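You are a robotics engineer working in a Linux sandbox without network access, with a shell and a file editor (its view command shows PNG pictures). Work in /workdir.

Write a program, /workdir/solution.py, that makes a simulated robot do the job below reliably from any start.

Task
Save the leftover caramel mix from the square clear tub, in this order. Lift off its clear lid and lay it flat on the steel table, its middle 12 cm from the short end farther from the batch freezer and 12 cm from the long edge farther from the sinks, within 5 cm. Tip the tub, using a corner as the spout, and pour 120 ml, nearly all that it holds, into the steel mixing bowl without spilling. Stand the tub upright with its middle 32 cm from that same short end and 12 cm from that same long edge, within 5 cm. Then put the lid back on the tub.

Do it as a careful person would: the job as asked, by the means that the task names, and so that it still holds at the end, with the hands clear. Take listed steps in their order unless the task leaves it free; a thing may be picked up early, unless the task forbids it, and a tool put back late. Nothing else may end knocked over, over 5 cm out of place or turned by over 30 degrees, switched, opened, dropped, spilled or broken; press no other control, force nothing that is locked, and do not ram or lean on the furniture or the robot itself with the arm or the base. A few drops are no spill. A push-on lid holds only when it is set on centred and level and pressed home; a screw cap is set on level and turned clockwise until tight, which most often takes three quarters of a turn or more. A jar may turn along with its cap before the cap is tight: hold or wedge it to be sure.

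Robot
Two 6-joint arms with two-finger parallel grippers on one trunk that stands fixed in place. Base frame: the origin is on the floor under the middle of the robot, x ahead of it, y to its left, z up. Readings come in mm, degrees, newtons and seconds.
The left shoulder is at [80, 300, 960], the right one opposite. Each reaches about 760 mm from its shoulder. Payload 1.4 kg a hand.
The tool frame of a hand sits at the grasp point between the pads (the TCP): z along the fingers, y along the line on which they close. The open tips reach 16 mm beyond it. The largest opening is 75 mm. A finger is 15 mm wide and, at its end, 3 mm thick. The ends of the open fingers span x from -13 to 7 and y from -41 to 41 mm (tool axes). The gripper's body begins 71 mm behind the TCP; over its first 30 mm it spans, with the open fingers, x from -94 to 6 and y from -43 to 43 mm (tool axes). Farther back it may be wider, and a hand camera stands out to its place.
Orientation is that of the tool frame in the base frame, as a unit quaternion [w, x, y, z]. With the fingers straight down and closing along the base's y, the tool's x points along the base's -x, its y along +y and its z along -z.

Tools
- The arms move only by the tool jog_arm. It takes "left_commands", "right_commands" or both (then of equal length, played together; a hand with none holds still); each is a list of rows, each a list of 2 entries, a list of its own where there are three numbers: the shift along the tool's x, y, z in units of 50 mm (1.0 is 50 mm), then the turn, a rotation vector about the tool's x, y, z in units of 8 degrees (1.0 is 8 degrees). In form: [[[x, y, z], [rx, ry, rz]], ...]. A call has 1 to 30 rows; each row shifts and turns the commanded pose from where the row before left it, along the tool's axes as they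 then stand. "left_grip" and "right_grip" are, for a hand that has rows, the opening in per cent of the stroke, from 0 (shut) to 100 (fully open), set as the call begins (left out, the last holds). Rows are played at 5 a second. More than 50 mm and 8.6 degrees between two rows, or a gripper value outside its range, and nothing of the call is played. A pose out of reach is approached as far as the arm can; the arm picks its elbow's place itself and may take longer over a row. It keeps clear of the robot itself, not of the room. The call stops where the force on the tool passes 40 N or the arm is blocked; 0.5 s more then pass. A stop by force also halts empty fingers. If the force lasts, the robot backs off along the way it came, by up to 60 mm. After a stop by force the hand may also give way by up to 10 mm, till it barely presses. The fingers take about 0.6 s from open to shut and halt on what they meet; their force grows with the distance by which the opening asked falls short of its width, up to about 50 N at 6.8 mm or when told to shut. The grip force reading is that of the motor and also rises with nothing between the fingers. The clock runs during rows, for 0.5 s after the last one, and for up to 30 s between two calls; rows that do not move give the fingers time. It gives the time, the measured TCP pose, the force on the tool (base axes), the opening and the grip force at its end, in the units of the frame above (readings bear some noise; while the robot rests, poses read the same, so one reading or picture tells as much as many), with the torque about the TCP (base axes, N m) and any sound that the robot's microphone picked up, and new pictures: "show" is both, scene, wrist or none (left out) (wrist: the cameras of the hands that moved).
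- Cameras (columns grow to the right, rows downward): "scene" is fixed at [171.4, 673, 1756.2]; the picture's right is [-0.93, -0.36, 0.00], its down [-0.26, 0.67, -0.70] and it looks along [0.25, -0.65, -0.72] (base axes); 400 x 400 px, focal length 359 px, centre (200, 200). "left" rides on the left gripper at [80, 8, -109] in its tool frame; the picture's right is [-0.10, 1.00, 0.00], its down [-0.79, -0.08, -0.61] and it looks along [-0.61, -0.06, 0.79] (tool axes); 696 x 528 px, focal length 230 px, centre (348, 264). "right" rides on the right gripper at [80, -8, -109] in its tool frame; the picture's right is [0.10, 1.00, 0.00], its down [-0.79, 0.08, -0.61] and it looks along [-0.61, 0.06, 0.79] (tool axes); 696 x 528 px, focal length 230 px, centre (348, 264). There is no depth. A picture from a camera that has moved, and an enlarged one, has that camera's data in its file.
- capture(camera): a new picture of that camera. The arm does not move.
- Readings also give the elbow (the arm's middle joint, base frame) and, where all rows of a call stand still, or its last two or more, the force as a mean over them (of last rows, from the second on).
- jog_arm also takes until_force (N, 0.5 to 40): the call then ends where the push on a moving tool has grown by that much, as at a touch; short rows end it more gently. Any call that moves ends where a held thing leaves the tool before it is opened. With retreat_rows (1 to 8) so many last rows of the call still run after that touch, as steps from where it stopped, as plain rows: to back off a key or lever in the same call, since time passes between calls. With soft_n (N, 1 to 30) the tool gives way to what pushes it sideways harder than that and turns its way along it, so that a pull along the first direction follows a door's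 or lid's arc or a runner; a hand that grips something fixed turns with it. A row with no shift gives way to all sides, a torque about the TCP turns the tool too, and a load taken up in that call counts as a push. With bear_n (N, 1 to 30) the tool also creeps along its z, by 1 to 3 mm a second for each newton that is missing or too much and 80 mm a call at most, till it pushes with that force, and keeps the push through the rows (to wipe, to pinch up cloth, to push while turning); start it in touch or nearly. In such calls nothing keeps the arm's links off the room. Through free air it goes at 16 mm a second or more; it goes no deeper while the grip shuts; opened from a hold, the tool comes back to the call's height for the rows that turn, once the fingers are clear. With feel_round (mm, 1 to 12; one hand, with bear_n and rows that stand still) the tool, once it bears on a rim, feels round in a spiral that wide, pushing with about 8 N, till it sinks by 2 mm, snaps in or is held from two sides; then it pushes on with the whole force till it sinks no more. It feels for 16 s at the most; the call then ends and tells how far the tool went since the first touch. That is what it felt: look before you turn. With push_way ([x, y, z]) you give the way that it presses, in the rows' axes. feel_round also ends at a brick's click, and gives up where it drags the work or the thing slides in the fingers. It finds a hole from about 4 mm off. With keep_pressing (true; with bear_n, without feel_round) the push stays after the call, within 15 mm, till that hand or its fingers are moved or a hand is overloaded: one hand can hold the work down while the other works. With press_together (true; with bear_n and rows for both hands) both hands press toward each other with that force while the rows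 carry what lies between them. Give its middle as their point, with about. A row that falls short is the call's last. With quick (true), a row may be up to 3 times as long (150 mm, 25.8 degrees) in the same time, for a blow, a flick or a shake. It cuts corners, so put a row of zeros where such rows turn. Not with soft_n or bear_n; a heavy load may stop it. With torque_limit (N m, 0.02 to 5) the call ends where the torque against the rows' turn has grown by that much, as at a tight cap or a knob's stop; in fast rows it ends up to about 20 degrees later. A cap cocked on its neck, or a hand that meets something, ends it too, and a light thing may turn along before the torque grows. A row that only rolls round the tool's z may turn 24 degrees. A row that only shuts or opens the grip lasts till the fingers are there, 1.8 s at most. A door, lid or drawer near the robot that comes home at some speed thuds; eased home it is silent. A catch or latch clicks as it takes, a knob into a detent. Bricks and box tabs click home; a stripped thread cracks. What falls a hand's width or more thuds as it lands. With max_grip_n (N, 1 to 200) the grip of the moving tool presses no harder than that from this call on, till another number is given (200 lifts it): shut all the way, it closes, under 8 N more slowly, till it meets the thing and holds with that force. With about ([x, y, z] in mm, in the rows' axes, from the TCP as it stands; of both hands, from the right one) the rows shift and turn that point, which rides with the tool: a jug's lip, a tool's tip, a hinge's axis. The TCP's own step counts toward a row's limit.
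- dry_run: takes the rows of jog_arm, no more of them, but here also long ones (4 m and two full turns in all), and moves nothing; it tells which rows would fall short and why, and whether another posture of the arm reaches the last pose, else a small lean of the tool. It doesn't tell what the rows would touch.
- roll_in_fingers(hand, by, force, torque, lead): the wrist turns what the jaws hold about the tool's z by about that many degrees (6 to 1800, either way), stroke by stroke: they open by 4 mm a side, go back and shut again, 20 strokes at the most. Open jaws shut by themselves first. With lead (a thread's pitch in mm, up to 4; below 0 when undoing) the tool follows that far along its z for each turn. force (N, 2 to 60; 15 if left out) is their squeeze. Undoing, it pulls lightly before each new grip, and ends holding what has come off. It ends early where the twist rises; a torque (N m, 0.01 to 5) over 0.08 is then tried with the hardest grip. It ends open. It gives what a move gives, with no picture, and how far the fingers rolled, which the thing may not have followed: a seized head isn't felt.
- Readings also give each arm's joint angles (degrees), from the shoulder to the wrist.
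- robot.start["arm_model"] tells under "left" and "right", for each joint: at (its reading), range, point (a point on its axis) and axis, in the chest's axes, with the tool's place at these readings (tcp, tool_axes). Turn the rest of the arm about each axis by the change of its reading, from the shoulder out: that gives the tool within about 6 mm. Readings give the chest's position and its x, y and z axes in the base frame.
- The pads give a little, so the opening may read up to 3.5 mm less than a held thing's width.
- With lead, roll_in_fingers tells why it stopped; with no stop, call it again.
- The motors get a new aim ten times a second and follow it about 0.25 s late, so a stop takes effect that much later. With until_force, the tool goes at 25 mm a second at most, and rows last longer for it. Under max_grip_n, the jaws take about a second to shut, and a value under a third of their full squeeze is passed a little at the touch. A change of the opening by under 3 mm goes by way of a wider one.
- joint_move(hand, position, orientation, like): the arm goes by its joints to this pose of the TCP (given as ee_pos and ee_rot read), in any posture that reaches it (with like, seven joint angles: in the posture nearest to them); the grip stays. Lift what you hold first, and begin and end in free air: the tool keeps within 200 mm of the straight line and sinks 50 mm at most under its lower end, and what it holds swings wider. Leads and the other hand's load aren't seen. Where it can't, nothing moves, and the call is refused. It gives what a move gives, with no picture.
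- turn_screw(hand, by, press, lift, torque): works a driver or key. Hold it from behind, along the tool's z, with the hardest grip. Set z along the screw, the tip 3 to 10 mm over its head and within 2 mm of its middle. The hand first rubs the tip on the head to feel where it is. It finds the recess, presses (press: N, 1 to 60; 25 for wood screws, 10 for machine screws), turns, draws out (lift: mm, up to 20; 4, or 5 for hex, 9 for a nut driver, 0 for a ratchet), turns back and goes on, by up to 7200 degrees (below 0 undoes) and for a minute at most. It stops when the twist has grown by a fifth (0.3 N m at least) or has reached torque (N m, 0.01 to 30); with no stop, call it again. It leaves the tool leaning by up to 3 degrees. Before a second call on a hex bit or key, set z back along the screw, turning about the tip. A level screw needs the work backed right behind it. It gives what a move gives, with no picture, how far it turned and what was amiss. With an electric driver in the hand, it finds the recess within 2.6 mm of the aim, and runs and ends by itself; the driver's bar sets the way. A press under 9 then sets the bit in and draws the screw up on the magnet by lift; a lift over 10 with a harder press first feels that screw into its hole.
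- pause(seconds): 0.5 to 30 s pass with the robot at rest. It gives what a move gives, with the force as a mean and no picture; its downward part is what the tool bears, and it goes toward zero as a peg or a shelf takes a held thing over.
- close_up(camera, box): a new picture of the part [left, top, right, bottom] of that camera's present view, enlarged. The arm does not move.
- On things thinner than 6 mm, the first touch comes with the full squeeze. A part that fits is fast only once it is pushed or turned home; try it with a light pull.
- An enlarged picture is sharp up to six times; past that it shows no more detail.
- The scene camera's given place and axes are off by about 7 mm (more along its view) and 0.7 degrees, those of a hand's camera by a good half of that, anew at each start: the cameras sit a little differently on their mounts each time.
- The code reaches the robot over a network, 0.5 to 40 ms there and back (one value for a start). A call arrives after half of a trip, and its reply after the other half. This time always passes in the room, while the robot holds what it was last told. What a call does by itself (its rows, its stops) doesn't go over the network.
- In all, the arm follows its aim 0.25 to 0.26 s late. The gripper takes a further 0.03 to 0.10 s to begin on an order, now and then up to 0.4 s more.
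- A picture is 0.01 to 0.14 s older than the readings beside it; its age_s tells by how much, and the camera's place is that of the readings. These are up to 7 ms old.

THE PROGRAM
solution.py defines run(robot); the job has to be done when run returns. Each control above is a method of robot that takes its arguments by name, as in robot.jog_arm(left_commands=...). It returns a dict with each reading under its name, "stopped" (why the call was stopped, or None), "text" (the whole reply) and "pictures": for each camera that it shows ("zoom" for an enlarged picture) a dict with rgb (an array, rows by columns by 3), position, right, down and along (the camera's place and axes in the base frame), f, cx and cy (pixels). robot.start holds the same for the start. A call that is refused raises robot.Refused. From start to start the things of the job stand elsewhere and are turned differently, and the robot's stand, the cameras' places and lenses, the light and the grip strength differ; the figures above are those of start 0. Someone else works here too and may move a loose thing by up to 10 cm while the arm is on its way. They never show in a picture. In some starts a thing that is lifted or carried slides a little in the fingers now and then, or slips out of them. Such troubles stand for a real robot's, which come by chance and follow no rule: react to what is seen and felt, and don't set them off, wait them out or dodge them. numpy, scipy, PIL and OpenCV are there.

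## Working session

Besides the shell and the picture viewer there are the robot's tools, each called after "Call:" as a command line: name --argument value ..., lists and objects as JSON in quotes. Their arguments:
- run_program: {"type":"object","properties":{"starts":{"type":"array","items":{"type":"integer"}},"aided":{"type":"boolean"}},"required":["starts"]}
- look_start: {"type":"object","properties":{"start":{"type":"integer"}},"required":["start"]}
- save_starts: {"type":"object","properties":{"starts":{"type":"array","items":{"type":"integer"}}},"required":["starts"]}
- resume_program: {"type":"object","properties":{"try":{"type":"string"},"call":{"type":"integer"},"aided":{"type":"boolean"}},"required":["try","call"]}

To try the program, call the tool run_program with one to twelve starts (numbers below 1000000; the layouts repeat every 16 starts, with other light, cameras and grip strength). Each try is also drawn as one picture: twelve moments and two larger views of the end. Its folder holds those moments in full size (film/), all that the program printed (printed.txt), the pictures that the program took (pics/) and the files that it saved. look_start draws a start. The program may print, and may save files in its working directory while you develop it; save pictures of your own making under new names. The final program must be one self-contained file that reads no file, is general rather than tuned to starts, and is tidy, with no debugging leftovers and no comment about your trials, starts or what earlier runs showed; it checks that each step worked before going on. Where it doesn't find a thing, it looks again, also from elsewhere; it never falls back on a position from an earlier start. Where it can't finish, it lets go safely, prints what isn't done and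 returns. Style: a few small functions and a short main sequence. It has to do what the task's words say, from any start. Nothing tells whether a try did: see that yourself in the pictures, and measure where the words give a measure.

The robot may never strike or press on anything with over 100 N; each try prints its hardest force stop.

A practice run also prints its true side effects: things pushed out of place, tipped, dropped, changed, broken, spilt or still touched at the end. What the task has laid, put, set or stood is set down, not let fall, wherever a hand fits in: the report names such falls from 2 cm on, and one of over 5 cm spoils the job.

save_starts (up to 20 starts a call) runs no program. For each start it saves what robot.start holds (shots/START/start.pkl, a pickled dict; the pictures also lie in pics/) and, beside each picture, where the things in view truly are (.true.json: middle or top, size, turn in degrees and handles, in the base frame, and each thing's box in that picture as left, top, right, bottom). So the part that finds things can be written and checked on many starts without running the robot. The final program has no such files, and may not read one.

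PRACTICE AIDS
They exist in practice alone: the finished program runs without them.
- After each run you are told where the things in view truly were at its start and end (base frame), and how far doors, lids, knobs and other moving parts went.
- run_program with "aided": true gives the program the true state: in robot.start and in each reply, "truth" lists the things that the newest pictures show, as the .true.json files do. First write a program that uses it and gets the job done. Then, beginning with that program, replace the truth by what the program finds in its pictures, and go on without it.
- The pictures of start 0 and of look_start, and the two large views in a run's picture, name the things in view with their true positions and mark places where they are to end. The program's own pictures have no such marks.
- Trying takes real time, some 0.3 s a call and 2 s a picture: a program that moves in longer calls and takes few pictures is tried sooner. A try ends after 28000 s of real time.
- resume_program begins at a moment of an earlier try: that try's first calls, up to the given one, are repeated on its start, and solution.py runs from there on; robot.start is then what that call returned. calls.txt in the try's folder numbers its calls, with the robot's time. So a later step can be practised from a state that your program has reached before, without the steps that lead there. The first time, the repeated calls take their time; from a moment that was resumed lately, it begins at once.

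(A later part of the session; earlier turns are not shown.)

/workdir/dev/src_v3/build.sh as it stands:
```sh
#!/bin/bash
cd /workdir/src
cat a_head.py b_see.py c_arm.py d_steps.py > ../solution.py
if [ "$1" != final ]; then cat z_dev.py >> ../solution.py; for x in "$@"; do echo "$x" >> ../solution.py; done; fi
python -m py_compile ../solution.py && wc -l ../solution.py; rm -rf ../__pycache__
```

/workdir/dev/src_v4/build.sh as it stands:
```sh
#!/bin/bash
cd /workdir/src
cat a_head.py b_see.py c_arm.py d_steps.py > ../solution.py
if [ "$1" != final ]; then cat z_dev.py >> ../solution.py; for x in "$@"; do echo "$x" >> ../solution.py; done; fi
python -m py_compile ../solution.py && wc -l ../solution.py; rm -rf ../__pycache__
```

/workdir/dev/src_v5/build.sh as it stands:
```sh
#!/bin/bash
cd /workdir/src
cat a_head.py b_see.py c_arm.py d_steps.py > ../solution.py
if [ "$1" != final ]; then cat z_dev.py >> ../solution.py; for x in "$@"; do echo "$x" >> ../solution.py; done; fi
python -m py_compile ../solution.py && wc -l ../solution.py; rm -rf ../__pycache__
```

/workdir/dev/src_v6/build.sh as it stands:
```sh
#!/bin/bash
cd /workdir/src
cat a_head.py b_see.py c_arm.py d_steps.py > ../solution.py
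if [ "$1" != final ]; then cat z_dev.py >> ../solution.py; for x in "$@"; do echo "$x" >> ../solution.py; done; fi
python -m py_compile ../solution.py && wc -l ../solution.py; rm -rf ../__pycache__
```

```bash
cd /workdir; sed -n 480,960p solution.py
```

```text
    """Looks for a thing at each of the places, and then again from other sides."""
    for distance, aside in ((340, 0), (350, 15), (350, -15), (430, 0)):
        for near in places:
            arm.swing(*viewpoint(arm, near + model.mean((0, 1)) * 0.8, distance, aside))
            thing = spot(arm, model, near)
            if thing and plausible(thing[0]):
                return thing
    raise Trouble(f'the {name} was not found')


def confirm(arm, model, thing):
    """A close look on the way to a thing; it corrects the pose, or tells that the thing has been moved.

    Where a doubted thing has since been found at the same place again, that finding stands.
    """
    def turned(R):
        return heading(thing[1].T @ R)

    def stayed(p, R):
        return apart(p, thing[0]) < 25 and abs(turned(R)) < 15

    view = arm.view(thing[0] + model * 1.3 @ thing[1].T)
    fits = [view.fit(model, [guess]) for guess in (thing, *view.search(model, thing[0], 110))]
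    match, p, R = max(fits, key=lambda fit: fit[0] + 0.08 * stayed(*fit[1:]) - (apart(fit[1], thing[0]) > 115))
    p, R = upright(model, p, R)
    if match > 0.25 and stayed(p, R):
        return p, turn('z', turned(R)) @ thing[1]
    if apart(arm.doubted, thing[0]) < 10:
        return thing
    arm.doubted = thing[0]
    raise Trouble('a thing is no longer where it was seen')


def tub_view(arm, tub):
    return arm.view(tub[0] + BODY * [2.2, 2.2, 1] @ tub[1].T)


def watch(arm, tub):
    """Parks an arm with its camera on the tub; gives a check that the tub still stands where it does now."""
    arm.posture(PARK)
    tub = tub[0] + tub_view(arm, tub).tub_shift(*tub, 60), tub[1]

    def check():
        if np.linalg.norm(tub_view(arm, tub).tub_shift(*tub, 105)) > 25:
            raise Trouble('the tub has been moved')
    return check


def clear_of(thing, radius, height, *poses):
    """Whether the gripper and its camera stay out of an upright cylinder at these poses."""
    points = np.concatenate([p + GRIPPER @ R.T for p, R in poses]) - thing
    return ((np.hypot(points[:, 0], points[:, 1]) > radius) | (points[:, 2] > height)).all()


# ---------------------------------------------------------------- the lid

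def on_tub(lid):
    return lid[2] > TABLE + 50


def lid_grasp(arm, lid, goal, tub):
    """The hand's lean, and its angle to the handle, with which both places are within reach."""
    def reaches(thing, skew, lean):
        R = hand(heading(thing[1], -25) + skew, lean)
        low, high = (thing[0] + UP * 13, R), (thing[0] + UP * 50, R)
        return arm.room(low, high) > 3 and (on_tub(thing[0]) or clear_of(tub, 115, 110, low))

    options = [(lean + 1.5 * max(lean - TABLE_LEAN, 0) + abs(skew), lean, skew)
               for lean in range(45, 80 if on_tub(lid[0]) else TABLE_LEAN + 1, 2)
               if reaches(goal, 0, min(lean, TABLE_LEAN)) for skew in range(-40, 41, 5) if reaches(lid, skew, lean)]
    if not options:
        raise Trouble('the lid is out of reach')
    return min(options)[1:]


def take_lid(arm, lid, goal, tub):
    """Lifts the lid by its handle; gives the lean with which the hand is to set it down."""
    lean, skew = lid_grasp(arm, lid, goal, tub)
    azimuth = heading(lid[1], -25) + skew
    arm.move(*arm.raised((lid[0] + turn('z', azimuth) @ [-65, 0, 0], hand(azimuth, min(lean, 50))), 100), opening=70)
    lid = confirm(arm, LID, lid)
    lean, skew = lid_grasp(arm, lid, goal, tub)
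    p = lid[0] + UP * 16
    arm.lower(p, hand(heading(lid[1], -25) + skew, lean))
    arm.grasp(12, 24)
    arm.move(p + UP * 25, step=8)
    if not on_tub(p):
        arm.shift(away(p, tub, 215), step=10)
    arm.move(*arm.raised(arm.aim, CARRY - arm.aim[0][2]), step=15)
    return min(lean, TABLE_LEAN)


def put_lid(arm, goal, lean):
    """Sets the held lid down; the hand still holds it."""
    p, R = goal[0] + UP * 16, hand(heading(goal[1], -25), lean)
    arm.move(*arm.raised((p, R), CARRY - p[2]))
    if not arm.lower(p, R):
        raise Trouble('the lid met nothing to rest on')


def seat_lid(arm):
    """Bears lightly on the lid with loose fingers and circles, so that it drops into the rim."""
    arm.picked = None
    arm.grip(25)
    p, R = arm.aim[0] - UP * 4, arm.aim[1]
    radii = np.r_[np.linspace(8, 18, 10), np.linspace(18, 8, 10)]
    circle = [p + turn('z', 40 * k) @ [r, 0, 0] for k, r in enumerate(radii)]
    arm.follow([(at, R) for at in [p, *circle, p] if arm.room((at, R)) > -1], learn=0)


def lid_offset(arm, tub):
    """Where the lid's handle lies, from the middle of the tub."""
    view = tub_view(arm, tub)
    return view.shift_of(HANDLE_FROM_BEHIND, tub[0] + SEAT, tub[1], 35) - view.tub_shift(*tub, 35)


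# ---------------------------------------------------------------- the tub

class Pinch:
    """A hold on the tub's side wall. The hand is rolled outward so that rim and wall wedge between the pads."""
    LIFTING = (55, 30, 8, 24), (60, 26, 8, 27), (48, 36, 5, 20), (64, 21, 10, 29)       # lean, depth, along, roll
    SLIDING = *LIFTING, (58, 26, -30, 26)

    def __init__(self, arm, side, quarter, kind):
        lean, depth, along, roll = kind
        self.arm, self.quarter, self.half = arm, quarter, np.array((81, 88) if quarter % 2 else (88, 81))
        self.rolled = turn('x', -side * roll)
        self.p = np.array([along, side * (self.half[1] - 8), 100]) - self.rolled @ UP * depth
        self.R = self.rolled @ hand(0, lean)

    def frame(self, tub):
        """The tub's pose with x along the held wall."""
        return tub[0], turn('z', heading(tub[1]) + 90 * self.quarter)

    def at(self, frame, back=0, out=0):
        """The hand's pose on the tub, or drawn back and out from it."""
        return frame[0] + frame[1] @ (self.p + self.rolled @ [-back, 0, out]), frame[1] @ self.R

    def room(self, frame, bowl):
        """The joints' room for this hold, up to 10 degrees; below zero where the bowl is in the way."""
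        if not clear_of(bowl, 153, 142, *(self.at(frame, 0, out) for out in (0, 25, 50, 70))):
            return -1
        return min(self.arm.room(self.at(frame), self.at(frame, 0, 65), self.at(frame, 80, 110)), 10)

    def lifts(self, frame):
        """Whether the tub can be raised above the bowl from there."""
        return self.arm.room(self.arm.raised(self.at(frame), 160)) > 3

    def pouring(self, target, toward, tilt):
        """The hand's pose with the wall's far corner tipped over a point, the tub just clear of the bowl's rim."""
        T = turn('z', toward) @ turn('y', tilt) @ turn('z', 45)
        spout = np.r_[(self.half - 14) * [1, -1], 100]
        corners = np.array([[60, -57, 0], [60, 57, 0], [-60, -57, 0], [80, -77, 100]])
        height = 155 + max(45 - tilt, 0) / 2 - ((corners - spout) @ T.T)[:, 2].min()
        return self.at((target + turn('z', toward) @ [-15, 0, height] - T @ spout, T))

    def aim_pour(self, bowl):
        """The point in the bowl and the direction for which the pour is within reach, or None."""
        for short in (0, 20, 40, 55):
            target = bowl - [short, 0, 0]
            room, toward = max((self.arm.room(*(self.pouring(target, toward, t) for t in (10, 45, 92))), toward)
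                               for toward in range(-115, -40, 5))
            if room > 4:
                return target, toward
        return None


def pinches(arm, side, kinds):
    return [Pinch(arm, side, quarter, kind) for kind in kinds for quarter in (0, 1, -1)]


def pouring_pinch(arm, tub, bowl):
    """A pinch with which the tub can be taken, lifted past the bowl and poured, or None."""
    ranked = sorted(((c.room(c.frame(tub), bowl), c) for c in pinches(arm, -1, Pinch.LIFTING)), key=lambda c: -c[0])
    return next((c for room, c in ranked
                 if room > 3 and apart(tub[0], bowl) > 245 and c.lifts(c.frame(tub)) and c.aim_pour(bowl)), None)


def take_tub(pinch, model, tub):
    """Pinches the tub's wall; gives the tub's pose with x along that wall."""
    arm, frame = pinch.arm, pinch.frame(tub)
    arm.move(*pinch.at(frame, 80, 110), opening=54)
    p, R = confirm(arm, model, tub)
    frame = p, R @ tub[1].T @ frame[1]
    arm.move(*arm.raised(pinch.at(frame, 0, 85), 0))
    arm.move(*arm.raised(pinch.at(frame, 0, 58), 0), step=10, learn=0.7)
    if not all(arm.move(*pinch.at(frame, 0, out), step=10, learn=learn, slack=16) for out, learn in ((8, 0.7), (0, 0))):
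        raise Trouble('the fingers came down on the tub')
    arm.grasp(10, 22)
    return frame


def slid(tub, by, angle):
    return tub[0] + by * [1, 1, 0], turn('z', angle) @ tub[1]


def sliding_pinch(arm, tub, by, angle, bowl):
    """A pinch with which the tub can be slid and turned on the table, or None. The arm's own side goes first."""
    for side in (arm.sign, -arm.sign):
        room, pinch = max(((min(c.room(c.frame(tub), bowl), c.room(slid(c.frame(tub), by, angle), bowl)), c)
                           for c in pinches(arm, side, Pinch.SLIDING)), key=lambda c: c[0])
        if room > 3:
            return pinch
    return None


def pool_area(pinch):
    """The size of the pool in the tub's spout corner, as the hand that holds the tub sees it."""
    arm = pinch.arm
    return arm.view().caramel_area(arm.p + arm.R @ pinch.R.T @ (np.r_[(pinch.half - 35) * [1, -1], 15] - pinch.p))


def lift_tub(pinch, full):
    """Raises the tub above the bowl. The pool of a full tub runs out of view if the tub turns in the fingers."""
    arm, start, before = pinch.arm, pinch.arm.aim, pool_area(pinch)
    for height in (20, 40, 70, 100, 155):
        arm.move(*arm.raised(start, height), step=12)
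    if full and pool_area(pinch) < 0.88 * before:
        raise Trouble('the tub has slid in the fingers')


def hold_over_bowl(pinch, bowl):
    """Brings the tub over the bowl, tilted short of pouring, and follows the bowl if it has been moved."""
    for _ in range(3):
        aim = pinch.aim_pour(bowl)
        if not aim:
            break
        pinch.arm.follow([pinch.pouring(*aim, t) for t in (10, 25, 40)], step=20, turn_step=4)
        pinch.arm.move(*pinch.pouring(*aim, 45), step=15, turn_step=2)
        seen = next(filter(None, (spot(pinch.arm, BOWL, bowl - UP * sag) for sag in (8, 18, 0))), None)
        if not seen:
            break
        if apart(seen[0], bowl) < 22:
            return bowl, aim
        bowl = np.r_[seen[0][:2], bowl[2]]
    raise Trouble('the tub could not be brought over the bowl')


def tip(pinch, aim, tilt):
    """Tips the tub slowly, lets it run and brings it back to where nothing flows."""
    arm = pinch.arm
    for t in (55, 65, tilt - 6, tilt):
        arm.move(*pinch.pouring(*aim, t), step=10, turn_step=1.5)
    arm.robot.pause(seconds=5)
    arm.follow([pinch.pouring(*aim, t) for t in (65, 50)], step=20, turn_step=4)
    arm.move(*pinch.pouring(*aim, 45), step=15, turn_step=2)


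def caramel_left(pinch):
    """The ml in the tilted tub, once the pool has settled in its lowest corner."""
    pinch.arm.robot.pause(seconds=2)
    return FULL * (pool_area(pinch) / 7450) ** 1.4


def stand_tub(pinch, goal, bowl):
    """Stands the held tub as near to the goal as the arm reaches, turned so that the other hand can put the lid on."""
    arm = pinch.arm
    for shift in sorted(itertools.product(range(-200, 101, 10), range(-150, 41, 10), [0]), key=np.linalg.norm):
        frames = [(goal + shift, turn('z', azimuth)) for azimuth in range(-40, 75, 5)]
        options = [(abs(heading(frame[1] @ turn('z', 90 * pinch.quarter), -20) + 20) - 2 * room, k)
                   for k, frame in enumerate(frames) for room in [pinch.room(frame, bowl)]
                   if room > 4 and pinch.lifts(frame)]
        if options and apart(goal + shift, bowl) > 235:
            break
    else:
        raise Trouble("the tub's place is out of reach")
    pose = pinch.at(frames[min(options)[1]])
    arm.move(*arm.raised(pose, 160))
    arm.lower(*pose)
    arm.let_go()
    return goal + shift


# ---------------------------------------------------------------- the job

def first_sight(view, model, near):
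    return view.fit(model, view.search(model, np.array([*near, TABLE]), 220))[1]


class Job:
    """The steps. Each one looks, acts, and returns whether it then sees its work done.

    Places are kept as the left camera sees them; the right one sees them shifted by self.shift.
    """

    def __init__(self, robot):
        self.left, self.right = Arm(robot, 'left'), Arm(robot, 'right')
        self.tub = self.lid = self.bowl = self.corner = self.pinch = None
        self.shift, self.asides = np.zeros(3), itertools.cycle((0, 8, -8))
        self.caramel, self.missing, self.lifts = FULL, 0, 0
        self.lead = np.array([3, 0, 0])     # of the lid over its seat: loose fingers draw it better than they push it

    def survey(self):
        """find the tub, the bowl and the table's corner"""
        for arm in (self.left, self.right):
            if arm.p[2] < TABLE + 80:
                arm.move(np.r_[arm.p[0] - 15, arm.p[1], TABLE + 80])
            arm.posture(PARK)
        aside = next(self.asides)
        self.bowl = first_sight(self.right.look_around(aside)[1], BOWL, RIGHT_AREA)
        self.right.posture(PARK)
        views = self.left.look_around(aside)
        self.tub = find(self.left, 'tub', CLOSED_TUB, first_sight(views[2], CLOSED_TUB, LEFT_AREA))
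        self.corner = table_corner(views, self.tub[0])
        self.lid = self.tub[0] + SEAT, self.tub[1]
        return True

    @property
    def tub_model(self):
        return FULL_TUB if self.caramel > FULL / 2 else RIM

    def find_lid(self):
        tub = self.tub[0]
        self.lid = find(self.left, 'lid', LID, self.lid[0], tub + [0, 170, 0], self.corner + LID_PLACE, tub + SEAT,
                        plausible=lambda p: apart(p, tub) < 130 if on_tub(p) else apart(p, tub) > 100)
        if on_tub(self.lid[0]):
            self.tub = self.lid[0] - SEAT, self.lid[1]

    def find_tub(self):
        near = np.r_[self.tub[0][:2], self.corner[2]]
        self.tub = find(self.left, 'tub', self.tub_model, near, near - [0, 150, 0])

    def move_lid(self, goal):
        """Sets the lid down at a pose, still holding it. If it slips, it will be looked for on the table first."""
        lid, self.lid = self.lid, (np.r_[self.lid[0][:2], self.corner[2]], self.lid[1])
        put_lid(self.left, goal, take_lid(self.left, lid, goal, self.tub[0]))

    def lid_to_table(self):
        goal = self.corner + LID_PLACE
        goal = goal + away(goal, self.tub[0], 190, 30), np.eye(3)
        self.move_lid(goal)
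        self.lid = goal
        self.left.let_go()
        self.find_lid()

    def lay_lid(self):
        """lay the lid at its place on the table"""
        self.find_lid()
        self.lid_to_table()
        return not on_tub(self.lid[0]) and apart(self.lid[0], self.corner + LID_PLACE) < 38

    def slide(self, by, angle):
        """Slides the tub with the left hand, or else with the right one."""
        tub, pinch = self.tub, sliding_pinch(self.left, self.tub, by, angle, self.bowl - self.shift)
        if not pinch:
            self.left.posture(PARK)
            tub = find(self.right, 'tub', self.tub_model, self.tub[0] + self.shift)
            pinch = sliding_pinch(self.right, tub, by, angle, self.bowl)
        if not pinch:
            raise Trouble('the tub is out of reach')
        pinch.arm.move(*pinch.at(slid(take_tub(pinch, self.tub_model, tub), by, angle)), step=8, turn_step=3, learn=0)
        pinch.arm.let_go()
        self.right.posture(PARK)
        self.tub = slid(self.tub, by, angle)

    def make_room(self, tub):
        """Slides the tub by as little as lets the right hand take it and pour."""
        moves = itertools.product(range(-160, 61, 20), range(-60, 161, 20), range(-45, 46, 15))
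        for x, y, angle in sorted(moves, key=lambda move: np.linalg.norm(np.multiply(move, [1, 1, 2]))):
            by = np.array([x, y, 0])
            if (self.tub[0][0] + x > self.corner[0] + 75 and apart(self.tub[0] + by, self.lid[0]) > 195
                    and all(pouring_pinch(self.right, slid(tub, by + [dx, dy, 0], angle + twist), self.bowl)
                            for dx, dy, twist in ((0, 0, 0), (0, -25, 0), (15, -10, 0), (0, 5, -5), (0, 0, 5)))
                    and (sliding_pinch(self.left, self.tub, by, angle, self.bowl - self.shift)
                         or sliding_pinch(self.right, tub, by, angle, self.bowl))):
                return self.slide(by, angle)
        raise Trouble('there is no place from which the tub can be poured')

    def pour(self):
        """Tips the held tub farther each time, by what the pool in it shows, until the rest is small."""
        pinch, tilt = self.pinch, 79.5
        self.bowl, aim = hold_over_bowl(pinch, self.bowl)
        if self.lifts > 1 and self.caramel == FULL:
            self.missing = FULL - caramel_left(pinch)
        while self.caramel > MOST_REST and tilt < 100 and self.right.room(pinch.pouring(*aim, tilt)) > 0:
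            tip(pinch, aim, tilt)
            self.caramel = caramel_left(pinch)
            tilt += np.clip(7 * (np.cbrt(self.caramel) - np.cbrt(REST)), 2, 8)
        self.right.follow([pinch.pouring(*aim, t) for t in (25, 10)], step=20, turn_step=5)

    def empty_tub(self):
        """pour the caramel into the bowl"""
        if self.caramel <= MOST_REST:
            return True
        self.find_tub()
        check = watch(self.left, self.tub)
        self.bowl = find(self.right, 'bowl', BOWL, self.bowl, self.tub[0] - [0, 300, 0])[0]
        tub = find(self.right, 'tub', self.tub_model, np.r_[self.tub[0][:2], self.bowl[2]])
        check()
        self.shift, self.bowl[2] = np.clip(tub[0] - self.tub[0], -45, 45), tub[0][2]
        self.pinch = pouring_pinch(self.right, tub, self.bowl)
        if not self.pinch:
            self.right.posture(PARK)
            self.make_room(tub)
            return False
        self.bowl[2] = take_tub(self.pinch, self.tub_model, tub)[0][2]
        check()
        self.lifts += 1
        lift_tub(self.pinch, self.caramel == FULL)
        self.pour()
        if self.caramel > MOST_REST:
            raise Trouble(f'about {self.caramel:.0f} ml are still in the tub')
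        return True

    def tub_in_place(self):
        self.find_tub()
        return apart(self.tub[0], self.corner + TUB_PLACE) < 30 and -55 < heading(self.tub[1], -20) < 15

    def place_tub(self):
        """stand the tub at its place"""
        goal = self.corner + TUB_PLACE
        if self.right.picked:
            place = stand_tub(self.pinch, np.r_[(goal + self.shift)[:2], self.bowl[2]], self.bowl)
            self.tub = place - self.shift, self.tub[1]
            self.right.posture(PARK)
        else:
            self.find_tub()
            angle = heading(self.tub[1], -20)
            self.slide(goal - self.tub[0], np.clip(angle, -40, 0) - angle)
        return self.tub_in_place()

    def close_tub(self):
        """put the lid back on the tub"""
        self.find_lid()
        if on_tub(self.lid[0]):
            self.lid_to_table()
        if not (self.tub_in_place() or self.place_tub()):
            return False
        check = watch(self.right, (self.tub[0] + self.shift, self.tub[1]))
        seat = self.tub[0] + SEAT + self.lead, self.tub[1]
        self.move_lid(seat)
        check()
        self.lid = seat
        seat_lid(self.left)
        self.left.let_go()
        self.find_lid()
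        if not on_tub(self.lid[0]):
            return False
        offset = lid_offset(self.left, self.tub)
        self.lead = np.clip(self.lead - np.clip(offset, -3, 3), -6, 6)
        return np.linalg.norm(offset) < 3.5 and apart(self.tub[0], self.corner + TUB_PLACE) < 42

    def attempt(self, step):
        """Repeats a step until it is seen to be done; after any trouble the hands first let go and withdraw."""
        for _ in range(8):
            try:
                if step():
                    return True
            except (Trouble, self.left.robot.Refused) as trouble:
                print(f'Trouble: {trouble}')
                self.withdraw()
                if self.left.picked or self.right.picked:
                    break
        return False

    def withdraw(self):
        """Parks the arms; one that holds something goes first."""
        for arm in sorted((self.left, self.right), key=lambda arm: not arm.picked):
            for _ in range(3):
                try:
                    arm.withdraw()
                    break
                except (Trouble, arm.robot.Refused) as trouble:
                    print(f'Trouble while withdrawing: {trouble}')


def run(robot):
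    job = Job(robot)
    steps = [job.survey, job.lay_lid, job.empty_tub, job.place_tub, job.close_tub]
    while steps and job.attempt(steps[0]):
        steps.pop(0)
    job.withdraw()
    undone = [step.__doc__ for step in steps]
    if job.missing > MOST_MISSING:
        undone.append(f'pour all 120 ml: about {job.missing:.0f} ml seemed to be missing from the tub')
    print('Not done: ' + '; '.join(undone) if undone else 'Done.')
```

```bash
cd /workdir; ls; cat src/z_dev.py; cat dev/chk.py; cat dev/rest.py; ls -d runs/092* 2>/dev/null | head -20
```

```text
dev
pics
runs
shots
solution.py
src
start0


# ================= development diagnostics (not part of the final program)
import pickle, traceback, sys
np.set_printoptions(precision=1, suppress=True, linewidth=200)
KNOWN, DATA, CLOCK, TARGET = {}, [], [0, 0], [None]
PEEK = PROBE = False
def log(*a):
    with open('log.txt', 'a') as f: print(f'[{CLOCK[1]:3d} {CLOCK[0]:5.1f}]', *a, file=f)
_print = print
def print(*a, **k):
    _print(*a, **k)
    if 'file' not in k: log('PRINT', *a)
def state():
    return ' | '.join(f"{n[:5]} {[int(c) for c in KNOWN[n]['centre']]} y{KNOWN[n]['yaw']:.0f} t{KNOWN[n]['tilt']}" for n in ('pan lid', 'clear tub', 'steel mixing bowl') if n in KNOWN)
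class Spy:
    def __init__(s, robot):
        s.robot, s.start, s.Refused = robot, robot.start, robot.Refused; s.take(robot.start)
    def take(s, r):
        for t in r.get('truth') or []: KNOWN[t['name']] = t
        CLOCK[0] = r.get('time_s', CLOCK[0])
    def __getattr__(s, n):
        def call(**k):
            r = getattr(s.robot, n)(**k); s.take(r); CLOCK[1] += 1
            t = r['text'].lower()
            if r.get('stopped') or 'sound' in t or 'heard' in t or 'reach' in t:
                log('REPLY', ' / '.join(l for l in r['text'].split('\n') if not l.startswith(('left_', 'right_', 'chest', 'time_s')))[:500])
            return r
        return call
def model_name(m):
    return next((k for k, v in globals().items() if v is m), '?')
def callers():
    return [f.name for f in traceback.extract_stack()[:-2] if f.name not in ('move', 'shift', 'follow', 'swing', 'posture', 'grip', '<genexpr>', '<listcomp>')]
_fit, _follow, _init, _run, _left, _off, _put = View.fit, Arm.follow, View.__init__, run, caramel_left, View.tub_shift, put_lid
def init(s, picture):
    _init(s, picture); s.raw = picture
def keep(v, **k):
    DATA.append(dict(pic=v.raw, position=v.position, axes=v.axes, truth=dict(KNOWN), call=CLOCK[1], **k))
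def fit(s, model, guesses, *a, **k):
    r = _fit(s, model, guesses, *a, **k); name = model_name(model); who = '.'.join(callers()[-2:])
    t = KNOWN.get({'LID': 'pan lid', 'BOWL': 'steel mixing bowl'}.get(name, 'clear tub')); p, R = upright(model, *r[1:3]); e = ''
    if t: e = f"err {p - (np.array(t['centre']) - [0, 0, t['size'][2] / 2])} yaw {heading(R, t['yaw']) - t['yaw']:.1f}"
    log(f'FIT {len(DATA)} {who} {name} {r[0]:.2f}', f'hd {s.match(HANDLE, *r[1:]):.2f}' if name == 'LID' else '', f'{p} h{heading(R):.0f}', e)
    keep(s, who=who, name=name, guesses=guesses, result=r)
    return r
def off(s, p, R, reach):
    r = _off(s, p, R, reach); log(f'OFFSET {len(DATA)} {reach} {r[:2]}', state()); keep(s, who='offset', name='', result=(r, p, R)); return r
_lid_offset = lid_offset
def lid_offset(*a):
    r = _lid_offset(*a); log(f'SEATED {r[:2]}', state()); return r
def follow(s, poses, **k):
    try: r = _follow(s, poses, **k)
    finally: log('  ', s.side[0], *callers()[-2:], s.aim[0], 'err', s.p - s.aim[0], 'rot', rotvec(s.R @ s.aim[1].T), 'gap', s.gap, 'room', round(s.room(s.aim)))
    who = callers()
    if KNOWN and PEEK and (k.get('opening') is not None and not poses or who[-1] == 'seat_lid'):
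        s.robot.capture(camera='scene'); log('TRUE', who[-1], state(), 'tcp', s.p)
    return r
def caramel_left(pinch):
    r = _left(pinch); arm = pinch.arm
    log(f'POOL {r:.1f}', state(), {k: v for k, v in KNOWN.get('clear tub', {}).items() if k not in ('name', 'centre', 'size', 'yaw', 'tilt', 'box')})
    return r
ERR = None
def put_lid(arm, goal, *a):
    log('PUT', goal[0], round(heading(goal[1])), a)
    if ERR and on_tub(goal[0]):
        e = ERR.pop(0); log('ERR', e); goal = goal[0] + [*e[:2], 0], turn('z', e[2]) @ goal[1]
    _put(arm, goal, *a)
View.fit, Arm.follow, View.__init__, View.tub_shift = fit, follow, init, off
def run(robot):
    try: _run(Spy(robot))
    except BaseException: print(traceback.format_exc()[-700:])
    pickle.dump(DATA, open('data.pkl', 'wb'))
SAMPLE = None
_withdraw = Job.withdraw
def sample(job):
    if not SAMPLE or traceback.extract_stack()[-2].name != 'run': return _withdraw(job)
    rng = np.random.default_rng(int(job.corner[0] * 100))
    seat = job.lid
    for k in range(SAMPLE):
        try:
            jiggle = k % 3 == 2
            r, a = (rng.uniform(9, 18), rng.uniform(0, 6.28)) if jiggle else (rng.uniform(4, 14), rng.uniform(0, 6.28))
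            e, yaw = np.array([r * np.cos(a), r * np.sin(a), 0]), rng.uniform(-7, 7) if jiggle else rng.uniform(-3, 3)
            log('SAMPLE', k, e, round(yaw, 1), 'jiggle' if jiggle else '')
            goal = seat[0] + e, turn('z', yaw) @ seat[1]
            job.move_lid(goal); job.lid = seat
            if jiggle: seat_lid(job.left)
            job.left.let_go(); job.find_lid(); lid_offset(job.left, job.tub)
            if jiggle and KNOWN['pan lid']['centre'][2] < 997: seat = job.lid
        except Trouble as t:
            log('PRINT sample trouble', t); _withdraw(job); job.find_lid()
    _withdraw(job)
Job.withdraw = sample
WEDGE = None
_pour = Job.pour
def wedge_shots(job, label):
    pinch, arm = job.pinch, job.right
    arm.robot.pause(seconds=5)
    T = arm.R @ pinch.R.T; o = arm.p - T @ pinch.p
    for a, pts in ((job.left, o - job.shift + np.concatenate([RIM, CARAMEL]) * [1.4, 1.4, 1] @ T.T), (arm, None), (arm, o + CARAMEL * 1.3 @ T.T)):
        v = a.view(pts)
        keep(v, who='wedge', name=a.side, label=label, pose=(o - job.shift * (a is job.left), T @ turn('z', 90 * pinch.quarter)))
    log('WEDGE', label, state())
def pour(job):
    if not WEDGE: return _pour(job)
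    pinch = job.pinch; aim = pinch.aim_pour(job.bowl)
    job.left.swing(*viewpoint(job.left, aim[0] + [0, 90, 260], 330, 0))
    for t in WEDGE:
        if t > 50:
            tip(pinch, aim, t); wedge_shots(job, (t, 45))
            job.right.move(*pinch.pouring(*aim, 25), step=15, turn_step=3); wedge_shots(job, (t, 25))
            job.right.move(*pinch.pouring(*aim, 45), step=15, turn_step=3)
        else:
            job.right.move(*pinch.pouring(*aim, t), step=15, turn_step=3); job.right.move(*pinch.pouring(*aim, t)); wedge_shots(job, (0, t))
    raise SystemExit
Job.pour = pour
_sliding = sliding_pinch
def sliding_pinch(arm, tub, by, angle, bowl):
    c = _sliding(arm, tub, by, angle, bowl)
    if traceback.extract_stack()[-2].name == 'slide': log('SLIDE', arm.side, by, angle, c and (c.p, c.quarter))
    return c
SLIDES = None
_empty = Job.empty_tub
def empty_tub(job):
    """pour"""
    if not SLIDES: return _empty(job)
    global sliding_pinch
    for side, sign, angle in SLIDES:
        job.find_tub(); job.left.posture(PARK)
        job.bowl = find(job.right, 'bowl', BOWL, job.bowl)[0]
        tub = find(job.right, 'tub', job.tub_model, np.r_[job.tub[0][:2], job.bowl[2]])
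        job.shift = tub[0] - job.tub[0]; job.right.posture(PARK)
        def sliding_pinch(arm, tub, by, angle, bowl):
            if arm.side != side: return None
            room, c = max(((min(c.room(c.frame(tub), bowl), c.room(slid(c.frame(tub), by, angle), bowl)), c) for c in pinches(arm, sign * arm.sign, Pinch.SLIDING)), key=lambda c: c[0])
            log('SLIDE', arm.side, sign, by, angle, c.p, c.quarter, round(room), state())
            return c if room > 3 else None
        try: job.slide(np.array([-10, 10, 0]), angle)
        except Trouble as t: log('PRINT', t); job.withdraw()
    job.withdraw(); raise SystemExit
Job.empty_tub = empty_tub
def lift_test(robot):
    spy = Spy(robot); start = dict(robot.start if 'right_ee_pos' in robot.start else robot.pause(seconds=0.5))
    start['pictures'] = robot.capture(camera='right')['pictures']; spy.start = start
    arm = Arm(spy, 'right'); arm.grasp(10, 22); print('gap', arm.gap, 'force', spy.pause(seconds=0.5)['right_grasp_force'])
    try: lift_tub(arm); arm.robot.pause(seconds=1); arm.move(*arm.aim); print('lifted')
    except Trouble as t: print(t)
    for _ in range(3):
        try: arm.withdraw(); break
        except Trouble as t: print('again', t)

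_pool = pool_area
def pool_area(pinch):
    a = _pool(pinch); log(f'AREA {a:.0f} dgap {pinch.arm.gap - pinch.arm.width:.1f}', state()); return a
"""Independent check from the scene film: the lid's place on the table during the pour, and the pool in the bowl at the end."""
exec(open('off.py').read())
import json,os,re
from PIL import Image
L=layouts(); ims=[]
for d in sorted(glob.glob(f'/workdir/runs/{sys.argv[1]}_*')):
    s=int(d.split('start')[1]); l=L[s%16]; goal=l['corner']+[120,-120,0]
    j=json.load(open(d+'/pics/000_scene.json')); fs=sorted(glob.glob(d+'/film/*.png'))
    T=[int(re.search(r'_(\d+)s',f)[1]) for f in fs]
    pour=float(next(x for x in open(d+'/calls.txt') if 'pause' in x).split()[1])
    def view(f):
        a=np.array(Image.open(f).convert('RGB')); h,w=a.shape[:2]; a=a[:,(w-h)//2:(w+h)//2]
        return View(dict(j,rgb=cv2.resize(a,(400,400),interpolation=cv2.INTER_AREA)))
    v0=view(fs[0]); b=v0.shift_of(BOWL,l['bowl'],np.eye(3),25)
    k=int(np.argmin([abs(t-pour+5) for t in T])); v=view(fs[k])
    m,p,R=v.fit(LID,v.search(LID,goal+b,70)); p=p+(v.position-p)*(890-p[2])/(v.position[2]-p[2])
    ve=view(fs[-1]); area=ve.caramel_area(l['bowl']+[0,0,25])
    print(s,f'frame {T[k]} s (pour {pour:.0f})','lid match',round(m,2),'off goal',(p-b-goal)[:2],'pool in bowl',round(area))
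    def crop(v,c,r):
        u=v.project(c); h=int(r*v.f/np.linalg.norm(c-v.position)); return cv2.resize(cv2.getRectSubPix(v.rgb,(2*h,2*h),(u.real,u.imag)),(260,260),interpolation=cv2.INTER_CUBIC),u,130/h
    im,u,z=crop(v,goal+b,170); im=np.clip((im-im.mean())*2+110,0,255).astype(np.uint8)
    for q in (v.project(goal+b+outline(50,50,50,0)[:,0])-u)*z: cv2.circle(im,(int(130+q.real),int(130+q.imag)),1,(255,0,0),-1)
    cv2.putText(im,str(s),(5,22),0,0.7,(255,255,0),2)
    ims+=[im,crop(ve,(l['bowl']+l['corner']+[120,-320,100])/2,330)[0]]
sheet(ims,6,260)
exec(open('t61.py').read().split("for d in sorted")[0])
for d in sorted(glob.glob(f'/workdir/runs/{sys.argv[1]}_*')):
    A=[area(f) for f in sorted(glob.glob(d+'/pics/*_right.png')) if int(f.split('/')[-1][:3])>40]
    print(d[-4:],'lift',[round(a) for a in A if a>9000],'rest ml',[round(FULL*(a/7450)**1.4) for a in A if a<=9000])
runs/092_start1050
runs/092_start1051
runs/092_start1052
runs/092_start1053
runs/092_start1054
runs/092_start1055
runs/092_start1060
runs/092_start1062
runs/092_start1064
runs/092_start1065
runs/092_start1089
runs/092_start1096
```

```bash
cd /workdir; cat runs/092_start1052/printed.txt | head -30; src/build.sh "PEEK = True"; cd dev; sed -i "s|    s=int(d.split('start')\[1\]); l=L|    if 'pause' not in open(d+'/calls.txt').read(): continue\n    s=int(d.split('start')[1]); l=L|" chk.py; (timeout 200 python3 chk.py 092; timeout 100 python3 rest.py 092) 2>&1 | tail -30
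```

```text
Trouble: the left hand missed its hold
Trouble: the left hand missed its hold
Trouble: the left hand missed its hold
Trouble: the left hand missed its hold
Trouble: the left hand missed its hold
Trouble: the left hand missed its hold
Trouble: the left hand missed its hold
Trouble: the left hand missed its hold
Not done: lay the lid at its place on the table; pour the caramel into the bowl; stand the tub at its place; put the lid back on the tub
1110 ../solution.py
1050 frame 86 s (pour 100) lid match 0.21 off goal [ 0.6 -2.8] pool in bowl 1574
1051 frame 88 s (pour 102) lid match 0.58 off goal [6. 8.] pool in bowl 12404
1053 frame 102 s (pour 102) lid match 0.64 off goal [ -0.4 -16.9] pool in bowl 15249
1054 frame 121 s (pour 135) lid match 0.53 off goal [-7.3  4.5] pool in bowl 13071
1055 frame 91 s (pour 105) lid match 0.25 off goal [-9.5 -6.7] pool in bowl 8068
1060 frame 92 s (pour 106) lid match 0.6 off goal [-12.3  -6.2] pool in bowl 7417
1062 frame 94 s (pour 103) lid match 0.42 off goal [16.3 -6.2] pool in bowl 39431
1064 frame 126 s (pour 140) lid match 0.57 off goal [ -8.3 -19. ] pool in bowl 15004
1065 frame 144 s (pour 142) lid match 0.46 off goal [-10.6  -9. ] pool in bowl 7813
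1089 frame 97 s (pour 110) lid match 0.59 off goal [-10.5 -39.1] pool in bowl 14570
1096 frame 105 s (pour 112) lid match 0.49 off goal [ 0.3 -3. ] pool in bowl 9029
1050 lift [21833, 21976] rest ml [8]
1051 lift [21298] rest ml [41, 11]
1052 lift [] rest ml []
1053 lift [22284, 23072] rest ml [27, 15, 10]
1054 lift [22073, 22737] rest ml [11]
1055 lift [23683, 24513] rest ml [9]
1060 lift [21058, 22816] rest ml [8]
1062 lift [22085, 21829] rest ml [13]
1064 lift [22081, 22581] rest ml [11]
1065 lift [21242, 21471] rest ml [11]
1089 lift [20983, 21547] rest ml [15]
1096 lift [16401, 16839] rest ml [15]
```

Call:
run_program --starts '[1052]' --aided true

```text
start 1052: the program ran to its end; ended at 223 s after 176 calls; force stops 0; side effects: none; picture: runs/093_start1052/film.png
truly, at the start (base frame, mm): pan lid middle [566.0, -16.0, 996.0], turned -82.0 degrees; prep table front edge top [504.0, -135.0, 890.0], turned -90.0 degrees; clear tub middle [566.0, -16.0, 940.0], turned -82.0 degrees; steel mixing bowl middle [490.0, -297.0, 952.0], turned -175.0 degrees; ice cream scoop middle [675.0, 260.0, 903.0], turned -86.0 degrees
truly, at the end (base frame, mm): pan lid middle [504.0, 112.0, 996.0], turned -45.0 degrees; prep table front edge top [504.0, -135.0, 890.0], turned -90.0 degrees; clear tub middle [504.0, 113.0, 940.0], turned -44.0 degrees; steel mixing bowl middle [490.0, -297.0, 952.0], turned -175.0 degrees
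truly, parts that move: kitchen scale tare button slides from 0 (shut) to 2 (open) mm: -0 at the start, -0 to -0 on the way, -0 at the end
Done.
```

```bash
cd /workdir; cp dev/final_h.py solution.py; d=$(ls -d runs/*start1052 | tail -1); echo $d; grep -v "^\[.*\]    " $d/log.txt | cut -c1-220 | head -80
```

```text
runs/093_start1052
[  8  10.4] FIT 0 survey.first_sight BOWL 0.83  [ 490.9 -291.4  892.4] h9 err [0.9 5.6 2.9] yaw 4.0
[ 15  18.6] FIT 1 survey.first_sight CLOSED_TUB 0.38  [579.5 -27.6 887.9] h-84 err [ 13.5 -11.6  -2.1] yaw -1.8
[ 17  22.4] FIT 2 find.spot CLOSED_TUB 0.52  [567.7 -21.9 894.6] h-81 err [ 1.7 -5.9  4.6] yaw 1.0
[ 19  24.4] FIT 3 find.spot LID 0.59 hd 0.52 [564.4 -17.8 998.3] h-81 err [-1.6 -1.8 11.3] yaw 0.8
[ 21  26.7] FIT 4 take_lid.confirm LID 0.49 hd 0.38 [559.6 -24.1 999.4] h-82 err [-6.4 -8.1 12.4] yaw 0.1
[ 21  26.7] FIT 5 take_lid.confirm LID 0.49 hd 0.37 [559.7 -24.2 999.4] h-81 err [-6.3 -8.2 12.4] yaw 0.6
[ 21  26.7] FIT 6 take_lid.confirm LID 0.47 hd 0.30 [560.5 -30.4 999.4] h-82 err [ -5.5 -14.4  12.4] yaw 0.3
[ 21  26.7] FIT 7 take_lid.confirm LID 0.31 hd 0.10 [587.6 -16.7 997.6] h-81 err [21.6 -0.7 10.6] yaw 0.5
[ 21  26.7] FIT 8 take_lid.confirm LID 0.34 hd 0.28 [542.5 -22.6 999.6] h-82 err [-23.5  -6.6  12.6] yaw 0.1
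[ 21  26.7] FIT 9 take_lid.confirm LID 0.36 hd 0.28 [544.  -32.8 999.4] h-82 err [-22.  -16.8  12.4] yaw 0.3
[ 21  26.7] FIT 10 take_lid.confirm LID 0.38 hd -0.03 [568.7 -40.5 991. ] h9 err [  2.7 -24.5   4. ] yaw -88.9
[ 32  37.5] TRUE grasp pan l [567, -20, 997] y-62 t0 | clear [567, -20, 940] y-60 t0 | steel [490, -297, 952] y-175 t0 tcp [ 559.1  -28.7 1015.9]
[ 34  39.5] PUT [493.7 294.1 894.6] 0 (55,)
[ 45  51.2] TRUE let_go pan l [503, 293, 899] y-1 t0 | clear [566, -19, 940] y-61 t0 | steel [490, -297, 952] y-175 t0 tcp [496.9 293.3 914.8]
[ 49  56.9] FIT 11 find.spot LID 0.77 hd 0.79 [502.1 294.  892.6] h-1 err [-0.9  1.   2.6] yaw 0.1
[ 51  60.0] FIT 12 find.spot FULL_TUB 0.63  [562.3 -24.7 901.3] h-60 err [-3.7 -5.7 11.3] yaw 0.8
[ 53  63.5] OFFSET 13 60 [5.1 5.1] pan l [503, 293, 899] y-1 t0 | clear [566, -19, 940] y-61 t0 | steel [490, -297, 952] y-175 t0
[ 55  65.2] FIT 14 find.spot BOWL 0.77  [ 490.5 -292.2  891.7] h-61 err [0.5 4.8 2.2] yaw -66.2
[ 57  67.9] FIT 15 find.spot FULL_TUB 0.72  [559.2 -14.9 895.2] h-61 err [-6.8  4.1  5.2] yaw 0.1
[ 58  67.9] OFFSET 16 105 [1.5 0. ] pan l [503, 293, 899] y-1 t0 | clear [566, -19, 940] y-61 t0 | steel [490, -297, 952] y-175 t0
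[ 59  71.7] SLIDE left [ 0 60  0] 0 (array([ 8. , 67.8, 72.6]), 1)
[ 61  74.9] FIT 17 take_tub.confirm FULL_TUB 0.51  [559.6 -13.8 903.8] h-60 err [-6.4  5.2 13.8] yaw 0.6
[ 61  74.9] FIT 18 take_tub.confirm FULL_TUB 0.51  [559.4 -13.8 903.8] h-61 err [-6.6  5.2 13.8] yaw 0.5
[ 61  74.9] FIT 19 take_tub.confirm FULL_TUB 0.42  [587.9   2.7 906.4] h-62 err [21.9 21.7 16.4] yaw -1.4
[ 61  74.9] FIT 20 take_tub.confirm FULL_TUB 0.51  [547.4 -11.6 909.2] h28 err [-18.6   7.4  19.2] yaw 89.4
[ 61  74.9] FIT 21 take_tub.confirm FULL_TUB 0.46  [593.6   2.2 900.8] h-63 err [27.6 21.2 10.8] yaw -1.9
[ 61  74.9] FIT 22 take_tub.confirm FULL_TUB 0.41  [547.9 -22.9 907.9] h33 err [-18.1  -3.9  17.9] yaw -85.7
[ 61  74.9] FIT 23 take_tub.confirm FULL_TUB 0.36  [592.5  15.7 906.5] h25 err [26.5 34.7 16.5] yaw 86.4
[ 67  81.9] TRUE grasp pan l [503, 293, 899] y-1 t0 | clear [566, -19, 940] y-61 t0 | steel [490, -297, 952] y-175 t0 tcp [532.7  49.5 977.9]
[ 70  85.8] TRUE let_go pan l [503, 293, 899] y-1 t0 | clear [567, 28, 940] y-62 t0 | steel [490, -297, 952] y-175 t0 tcp [534.5 106.2 971.2]
[ 75  93.0] FIT 24 find.spot FULL_TUB 0.68  [561.9  22.8 899.2] h-60 err [-5.1 -5.2  9.2] yaw 1.6
[ 77  96.5] OFFSET 25 60 [7.7 4.3] pan l [503, 293, 899] y-1 t0 | clear [567, 28, 940] y-62 t0 | steel [490, -297, 952] y-175 t0
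[ 79  98.2] FIT 26 find.spot BOWL 0.85  [ 483.7 -295.9  897.2] h52 err [-6.3  1.1  7.7] yaw 46.8
[ 81 101.3] FIT 27 find.spot FULL_TUB 0.65  [559.9  31.6 896.6] h-62 err [-7.1  3.6  6.6] yaw 0.2
[ 82 101.3] OFFSET 28 105 [ 1.5 -1.5] pan l [503, 293, 899] y-1 t0 | clear [567, 28, 940] y-62 t0 | steel [490, -297, 952] y-175 t0
[ 84 103.8] FIT 29 take_tub.confirm FULL_TUB 0.51  [560.3  29.6 896. ] h-61 err [-6.7  1.6  6. ] yaw 0.7
[ 84 103.8] FIT 30 take_tub.confirm FULL_TUB 0.51  [559.   28.4 896.7] h-62 err [-8.   0.4  6.7] yaw 0.5
[ 84 103.8] FIT 31 take_tub.confirm FULL_TUB 0.40  [558.2  36.6 896.8] h31 err [-8.8  8.6  6.8] yaw -87.1
[ 84 103.8] FIT 32 take_tub.confirm FULL_TUB 0.42  [558.6  30.7 896.4] h40 err [-8.4  2.7  6.4] yaw -78.2
[ 84 103.8] FIT 33 take_tub.confirm FULL_TUB 0.39  [547.5  33.4 897.3] h27 err [-19.5   5.4   7.3] yaw 89.0
[ 84 103.8] FIT 34 take_tub.confirm FULL_TUB 0.43  [550.3  15.1 900.6] h30 err [-16.7 -12.9  10.6] yaw -88.0
[ 84 103.8] FIT 35 take_tub.confirm FULL_TUB 0.39  [558.9  46.5 892.6] h-61 err [-8.1 18.5  2.6] yaw 0.7
[ 90 111.0] TRUE grasp pan l [503, 293, 899] y-1 t0 | clear [567, 27, 942] y-61 t2 | steel [490, -297, 952] y-175 t0 tcp [598.9 -27.6 965.5]
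[ 91 111.0] OFFSET 36 105 [ 1.5 -3. ] pan l [503, 293, 899] y-1 t0 | clear [567, 27, 942] y-61 t2 | steel [490, -297, 952] y-175 t0
[ 92 111.0] AREA 18396 dgap 0.0 pan l [503, 293, 899] y-1 t0 | clear [567, 27, 942] y-61 t2 | steel [490, -297, 952] y-175 t0
[ 98 117.3] AREA 18197 dgap 0.0 pan l [503, 293, 899] y-1 t0 | clear [539, 28, 1087] y-61 t4 | steel [490, -297, 952] y-175 t0
[101 123.6] FIT 37 hold_over_bowl.spot BOWL 0.79  [ 490.6 -305.3  883.6] h-33 err [ 0.6 -8.3 -5.9] yaw -38.0
[110 142.5] AREA 889 dgap -0.1 pan l [503, 293, 899] y-1 t0 | clear [465, -184, 1146] y-132 t47 | steel [490, -297, 952] y-175 t0
[110 142.5] POOL 6.9 pan l [503, 293, 899] y-1 t0 | clear [465, -184, 1146] y-132 t47 | steel [490, -297, 952] y-175 t0 {'foot_top_z': [1024.0, 1268.0]}
[123 158.2] TRUE let_go pan l [503, 293, 899] y-1 t0 | clear [503, 107, 940] y-45 t0 | steel [490, -297, 952] y-175 t0 tcp [551.4  65.7 986.1]
[128 167.6] FIT 38 find.spot RIM 0.55  [500.5 102.3 897.5] h-45 err [-2.5 -4.7  7.5] yaw -0.2
[130 170.2] FIT 39 find.spot LID 0.77 hd 0.78 [502.2 295.9 892.4] h-1 err [-0.8  2.9  2.4] yaw 0.4
[132 172.9] FIT 40 find.spot RIM 0.55  [501.3 102.2 897.9] h-45 err [-1.7 -4.8  7.9] yaw -0.3
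[134 174.8] OFFSET 41 60 [ 3.4 -1.7] pan l [503, 293, 899] y-1 t0 | clear [503, 107, 940] y-45 t0 | steel [490, -297, 952] y-175 t0
[136 177.5] FIT 42 take_lid.confirm LID 0.57 hd 0.66 [501.9 294.  896.8] h-0 err [-1.1  1.   6.8] yaw 0.9
[136 177.5] FIT 43 take_lid.confirm LID 0.57 hd 0.66 [501.9 294.  896.9] h-0 err [-1.1  1.   6.9] yaw 0.9
[136 177.5] FIT 44 take_lid.confirm LID 0.33 hd 0.39 [505.9 275.  893.7] h1 err [  2.9 -18.    3.7] yaw 2.0
[136 177.5] FIT 45 take_lid.confirm LID 0.38 hd 0.23 [501.3 312.3 897.4] h-1 err [-1.7 19.3  7.4] yaw 0.5
[136 177.5] FIT 46 take_lid.confirm LID 0.43 hd 0.49 [486.6 294.1 896.9] h-0 err [-16.4   1.1   6.9] yaw 0.7
[136 177.5] FIT 47 take_lid.confirm LID 0.31 hd 0.19 [514.3 312.2 896.3] h-1 err [11.3 19.2  6.3] yaw 0.2
[136 177.5] FIT 48 take_lid.confirm LID 0.35 hd 0.02 [501.9 290.5 892.5] h89 err [-1.1 -2.5  2.5] yaw -89.9
[147 188.2] TRUE grasp pan l [505, 295, 899] y0 t0 | clear [503, 107, 940] y-45 t0 | steel [490, -297, 952] y-175 t0 tcp [506.4 293.9 914. ]
[150 193.0] PUT [504.3 102.2 994.9] -45 (45,)
[163 204.1] OFFSET 49 105 [0. 0.] pan l [509, 110, 999] y-45 t2 | clear [503, 106, 940] y-45 t0 | steel [490, -297, 952] y-175 t0
[165 206.0] TRUE seat_lid pan l [509, 110, 999] y-45 t1 | clear [503, 106, 940] y-45 t0 | steel [490, -297, 952] y-175 t0 tcp [ 508.8   99.2 1016.2]
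[167 211.0] TRUE seat_lid pan l [505, 114, 996] y-44 t0 | clear [504, 113, 940] y-44 t0 | steel [490, -297, 952] y-175 t0 tcp [ 513.    96.5 1013.6]
[169 212.8] TRUE let_go pan l [504, 112, 996] y-45 t0 | clear [504, 113, 940] y-44 t0 | steel [490, -297, 952] y-175 t0 tcp [ 514.    97.6 1014. ]
[173 217.9] FIT 50 find.spot LID 0.60 hd 0.40 [500.8 109.7 995.7] h-45 err [-3.2 -2.3  8.7] yaw 0.2
[174 217.9] OFFSET 51 35 [-0.5  0. ] pan l [504, 112, 996] y-45 t0 | clear [504, 113, 940] y-44 t0 | steel [490, -297, 952] y-175 t0
[174 217.9] SEATED [ 0.5 -1. ] pan l [504, 112, 996] y-45 t0 | clear [504, 113, 940] y-44 t0 | steel [490, -297, 952] y-175 t0
[176 222.6] PRINT Done.
```

```bash
cd /workdir; for d in 092 093; do echo == $d; sed -n 14,42p runs/${d}_start1052/calls.txt | cut -c1-200; done; ls runs/092_start1052 runs/093_start1052; ls runs/092_start1052/pics | head -50
```

```text
== 092
14 18.7 s jog_arm
15 18.8 s capture
16 22.5 s jog_arm
17 22.5 s close_up
18 24.6 s jog_arm
19 24.6 s close_up
20 26.7 s jog_arm
21 26.7 s close_up
22 28.5 s jog_arm
23 29.7 s jog_arm
24 30.8 s jog_arm
25 31.7 s jog_arm
26 32.9 s jog_arm
27 33.6 s jog_arm
28 34.3 s jog_arm
29 36.0 s jog_arm
30 37.8 s jog_arm
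31 40.1 s jog_arm
32 40.8 s jog_arm
33 44.6 s jog_arm
34 45.9 s jog_arm
35 49.2 s jog_arm
36 49.3 s close_up
37 49.8 s close_up
38 51.0 s close_up
39 53.6 s jog_arm
40 53.6 s close_up
41 54.3 s close_up
42 55.5 s close_up
== 093
14 18.6 s jog_arm
15 18.6 s capture
16 22.4 s jog_arm
17 22.4 s close_up
18 24.4 s jog_arm
19 24.4 s close_up
20 26.7 s jog_arm
21 26.7 s close_up
22 28.7 s jog_arm
23 29.8 s jog_arm
24 31.0 s jog_arm
25 31.9 s jog_arm
26 32.8 s jog_arm
27 33.5 s jog_arm
28 34.3 s jog_arm
29 35.0 s jog_arm
30 35.7 s jog_arm
31 37.5 s jog_arm
32 37.5 s capture
33 38.8 s jog_arm
34 39.5 s jog_arm
35 42.3 s jog_arm
36 43.6 s jog_arm
37 44.5 s jog_arm
38 45.5 s jog_arm
39 46.4 s jog_arm
40 47.3 s jog_arm
41 48.1 s jog_arm
42 48.8 s jog_arm
runs/092_start1052:
calls.txt
film
film.png
pics
printed.txt
solution.py

runs/093_start1052:
calls.txt
data.pkl
film
film.png
log.txt
pics
printed.txt
solution.py
000_left.json
000_left.png
000_right.json
000_right.png
000_scene.json
000_scene.png
005_right.json
005_right.png
007_right.json
007_right.png
010_right.json
010_right.png
013_left.json
013_left.png
016_left.json
016_left.png
018_left.json
018_left.png
021_zoom.json
021_zoom.png
023_zoom.json
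023_zoom.png
025_zoom.json
025_zoom.png
044_zoom.json
044_zoom.png
045_zoom.json
045_zoom.png
046_zoom.json
046_zoom.png
049_zoom.json
049_zoom.png
050_zoom.json
050_zoom.png
051_zoom.json
051_zoom.png
054_zoom.json
054_zoom.png
055_zoom.json
055_zoom.png
056_zoom.json
056_zoom.png
059_zoom.json
059_zoom.png
061_zoom.json
061_zoom.png
079_zoom.json
079_zoom.png
080_zoom.json
080_zoom.png
```

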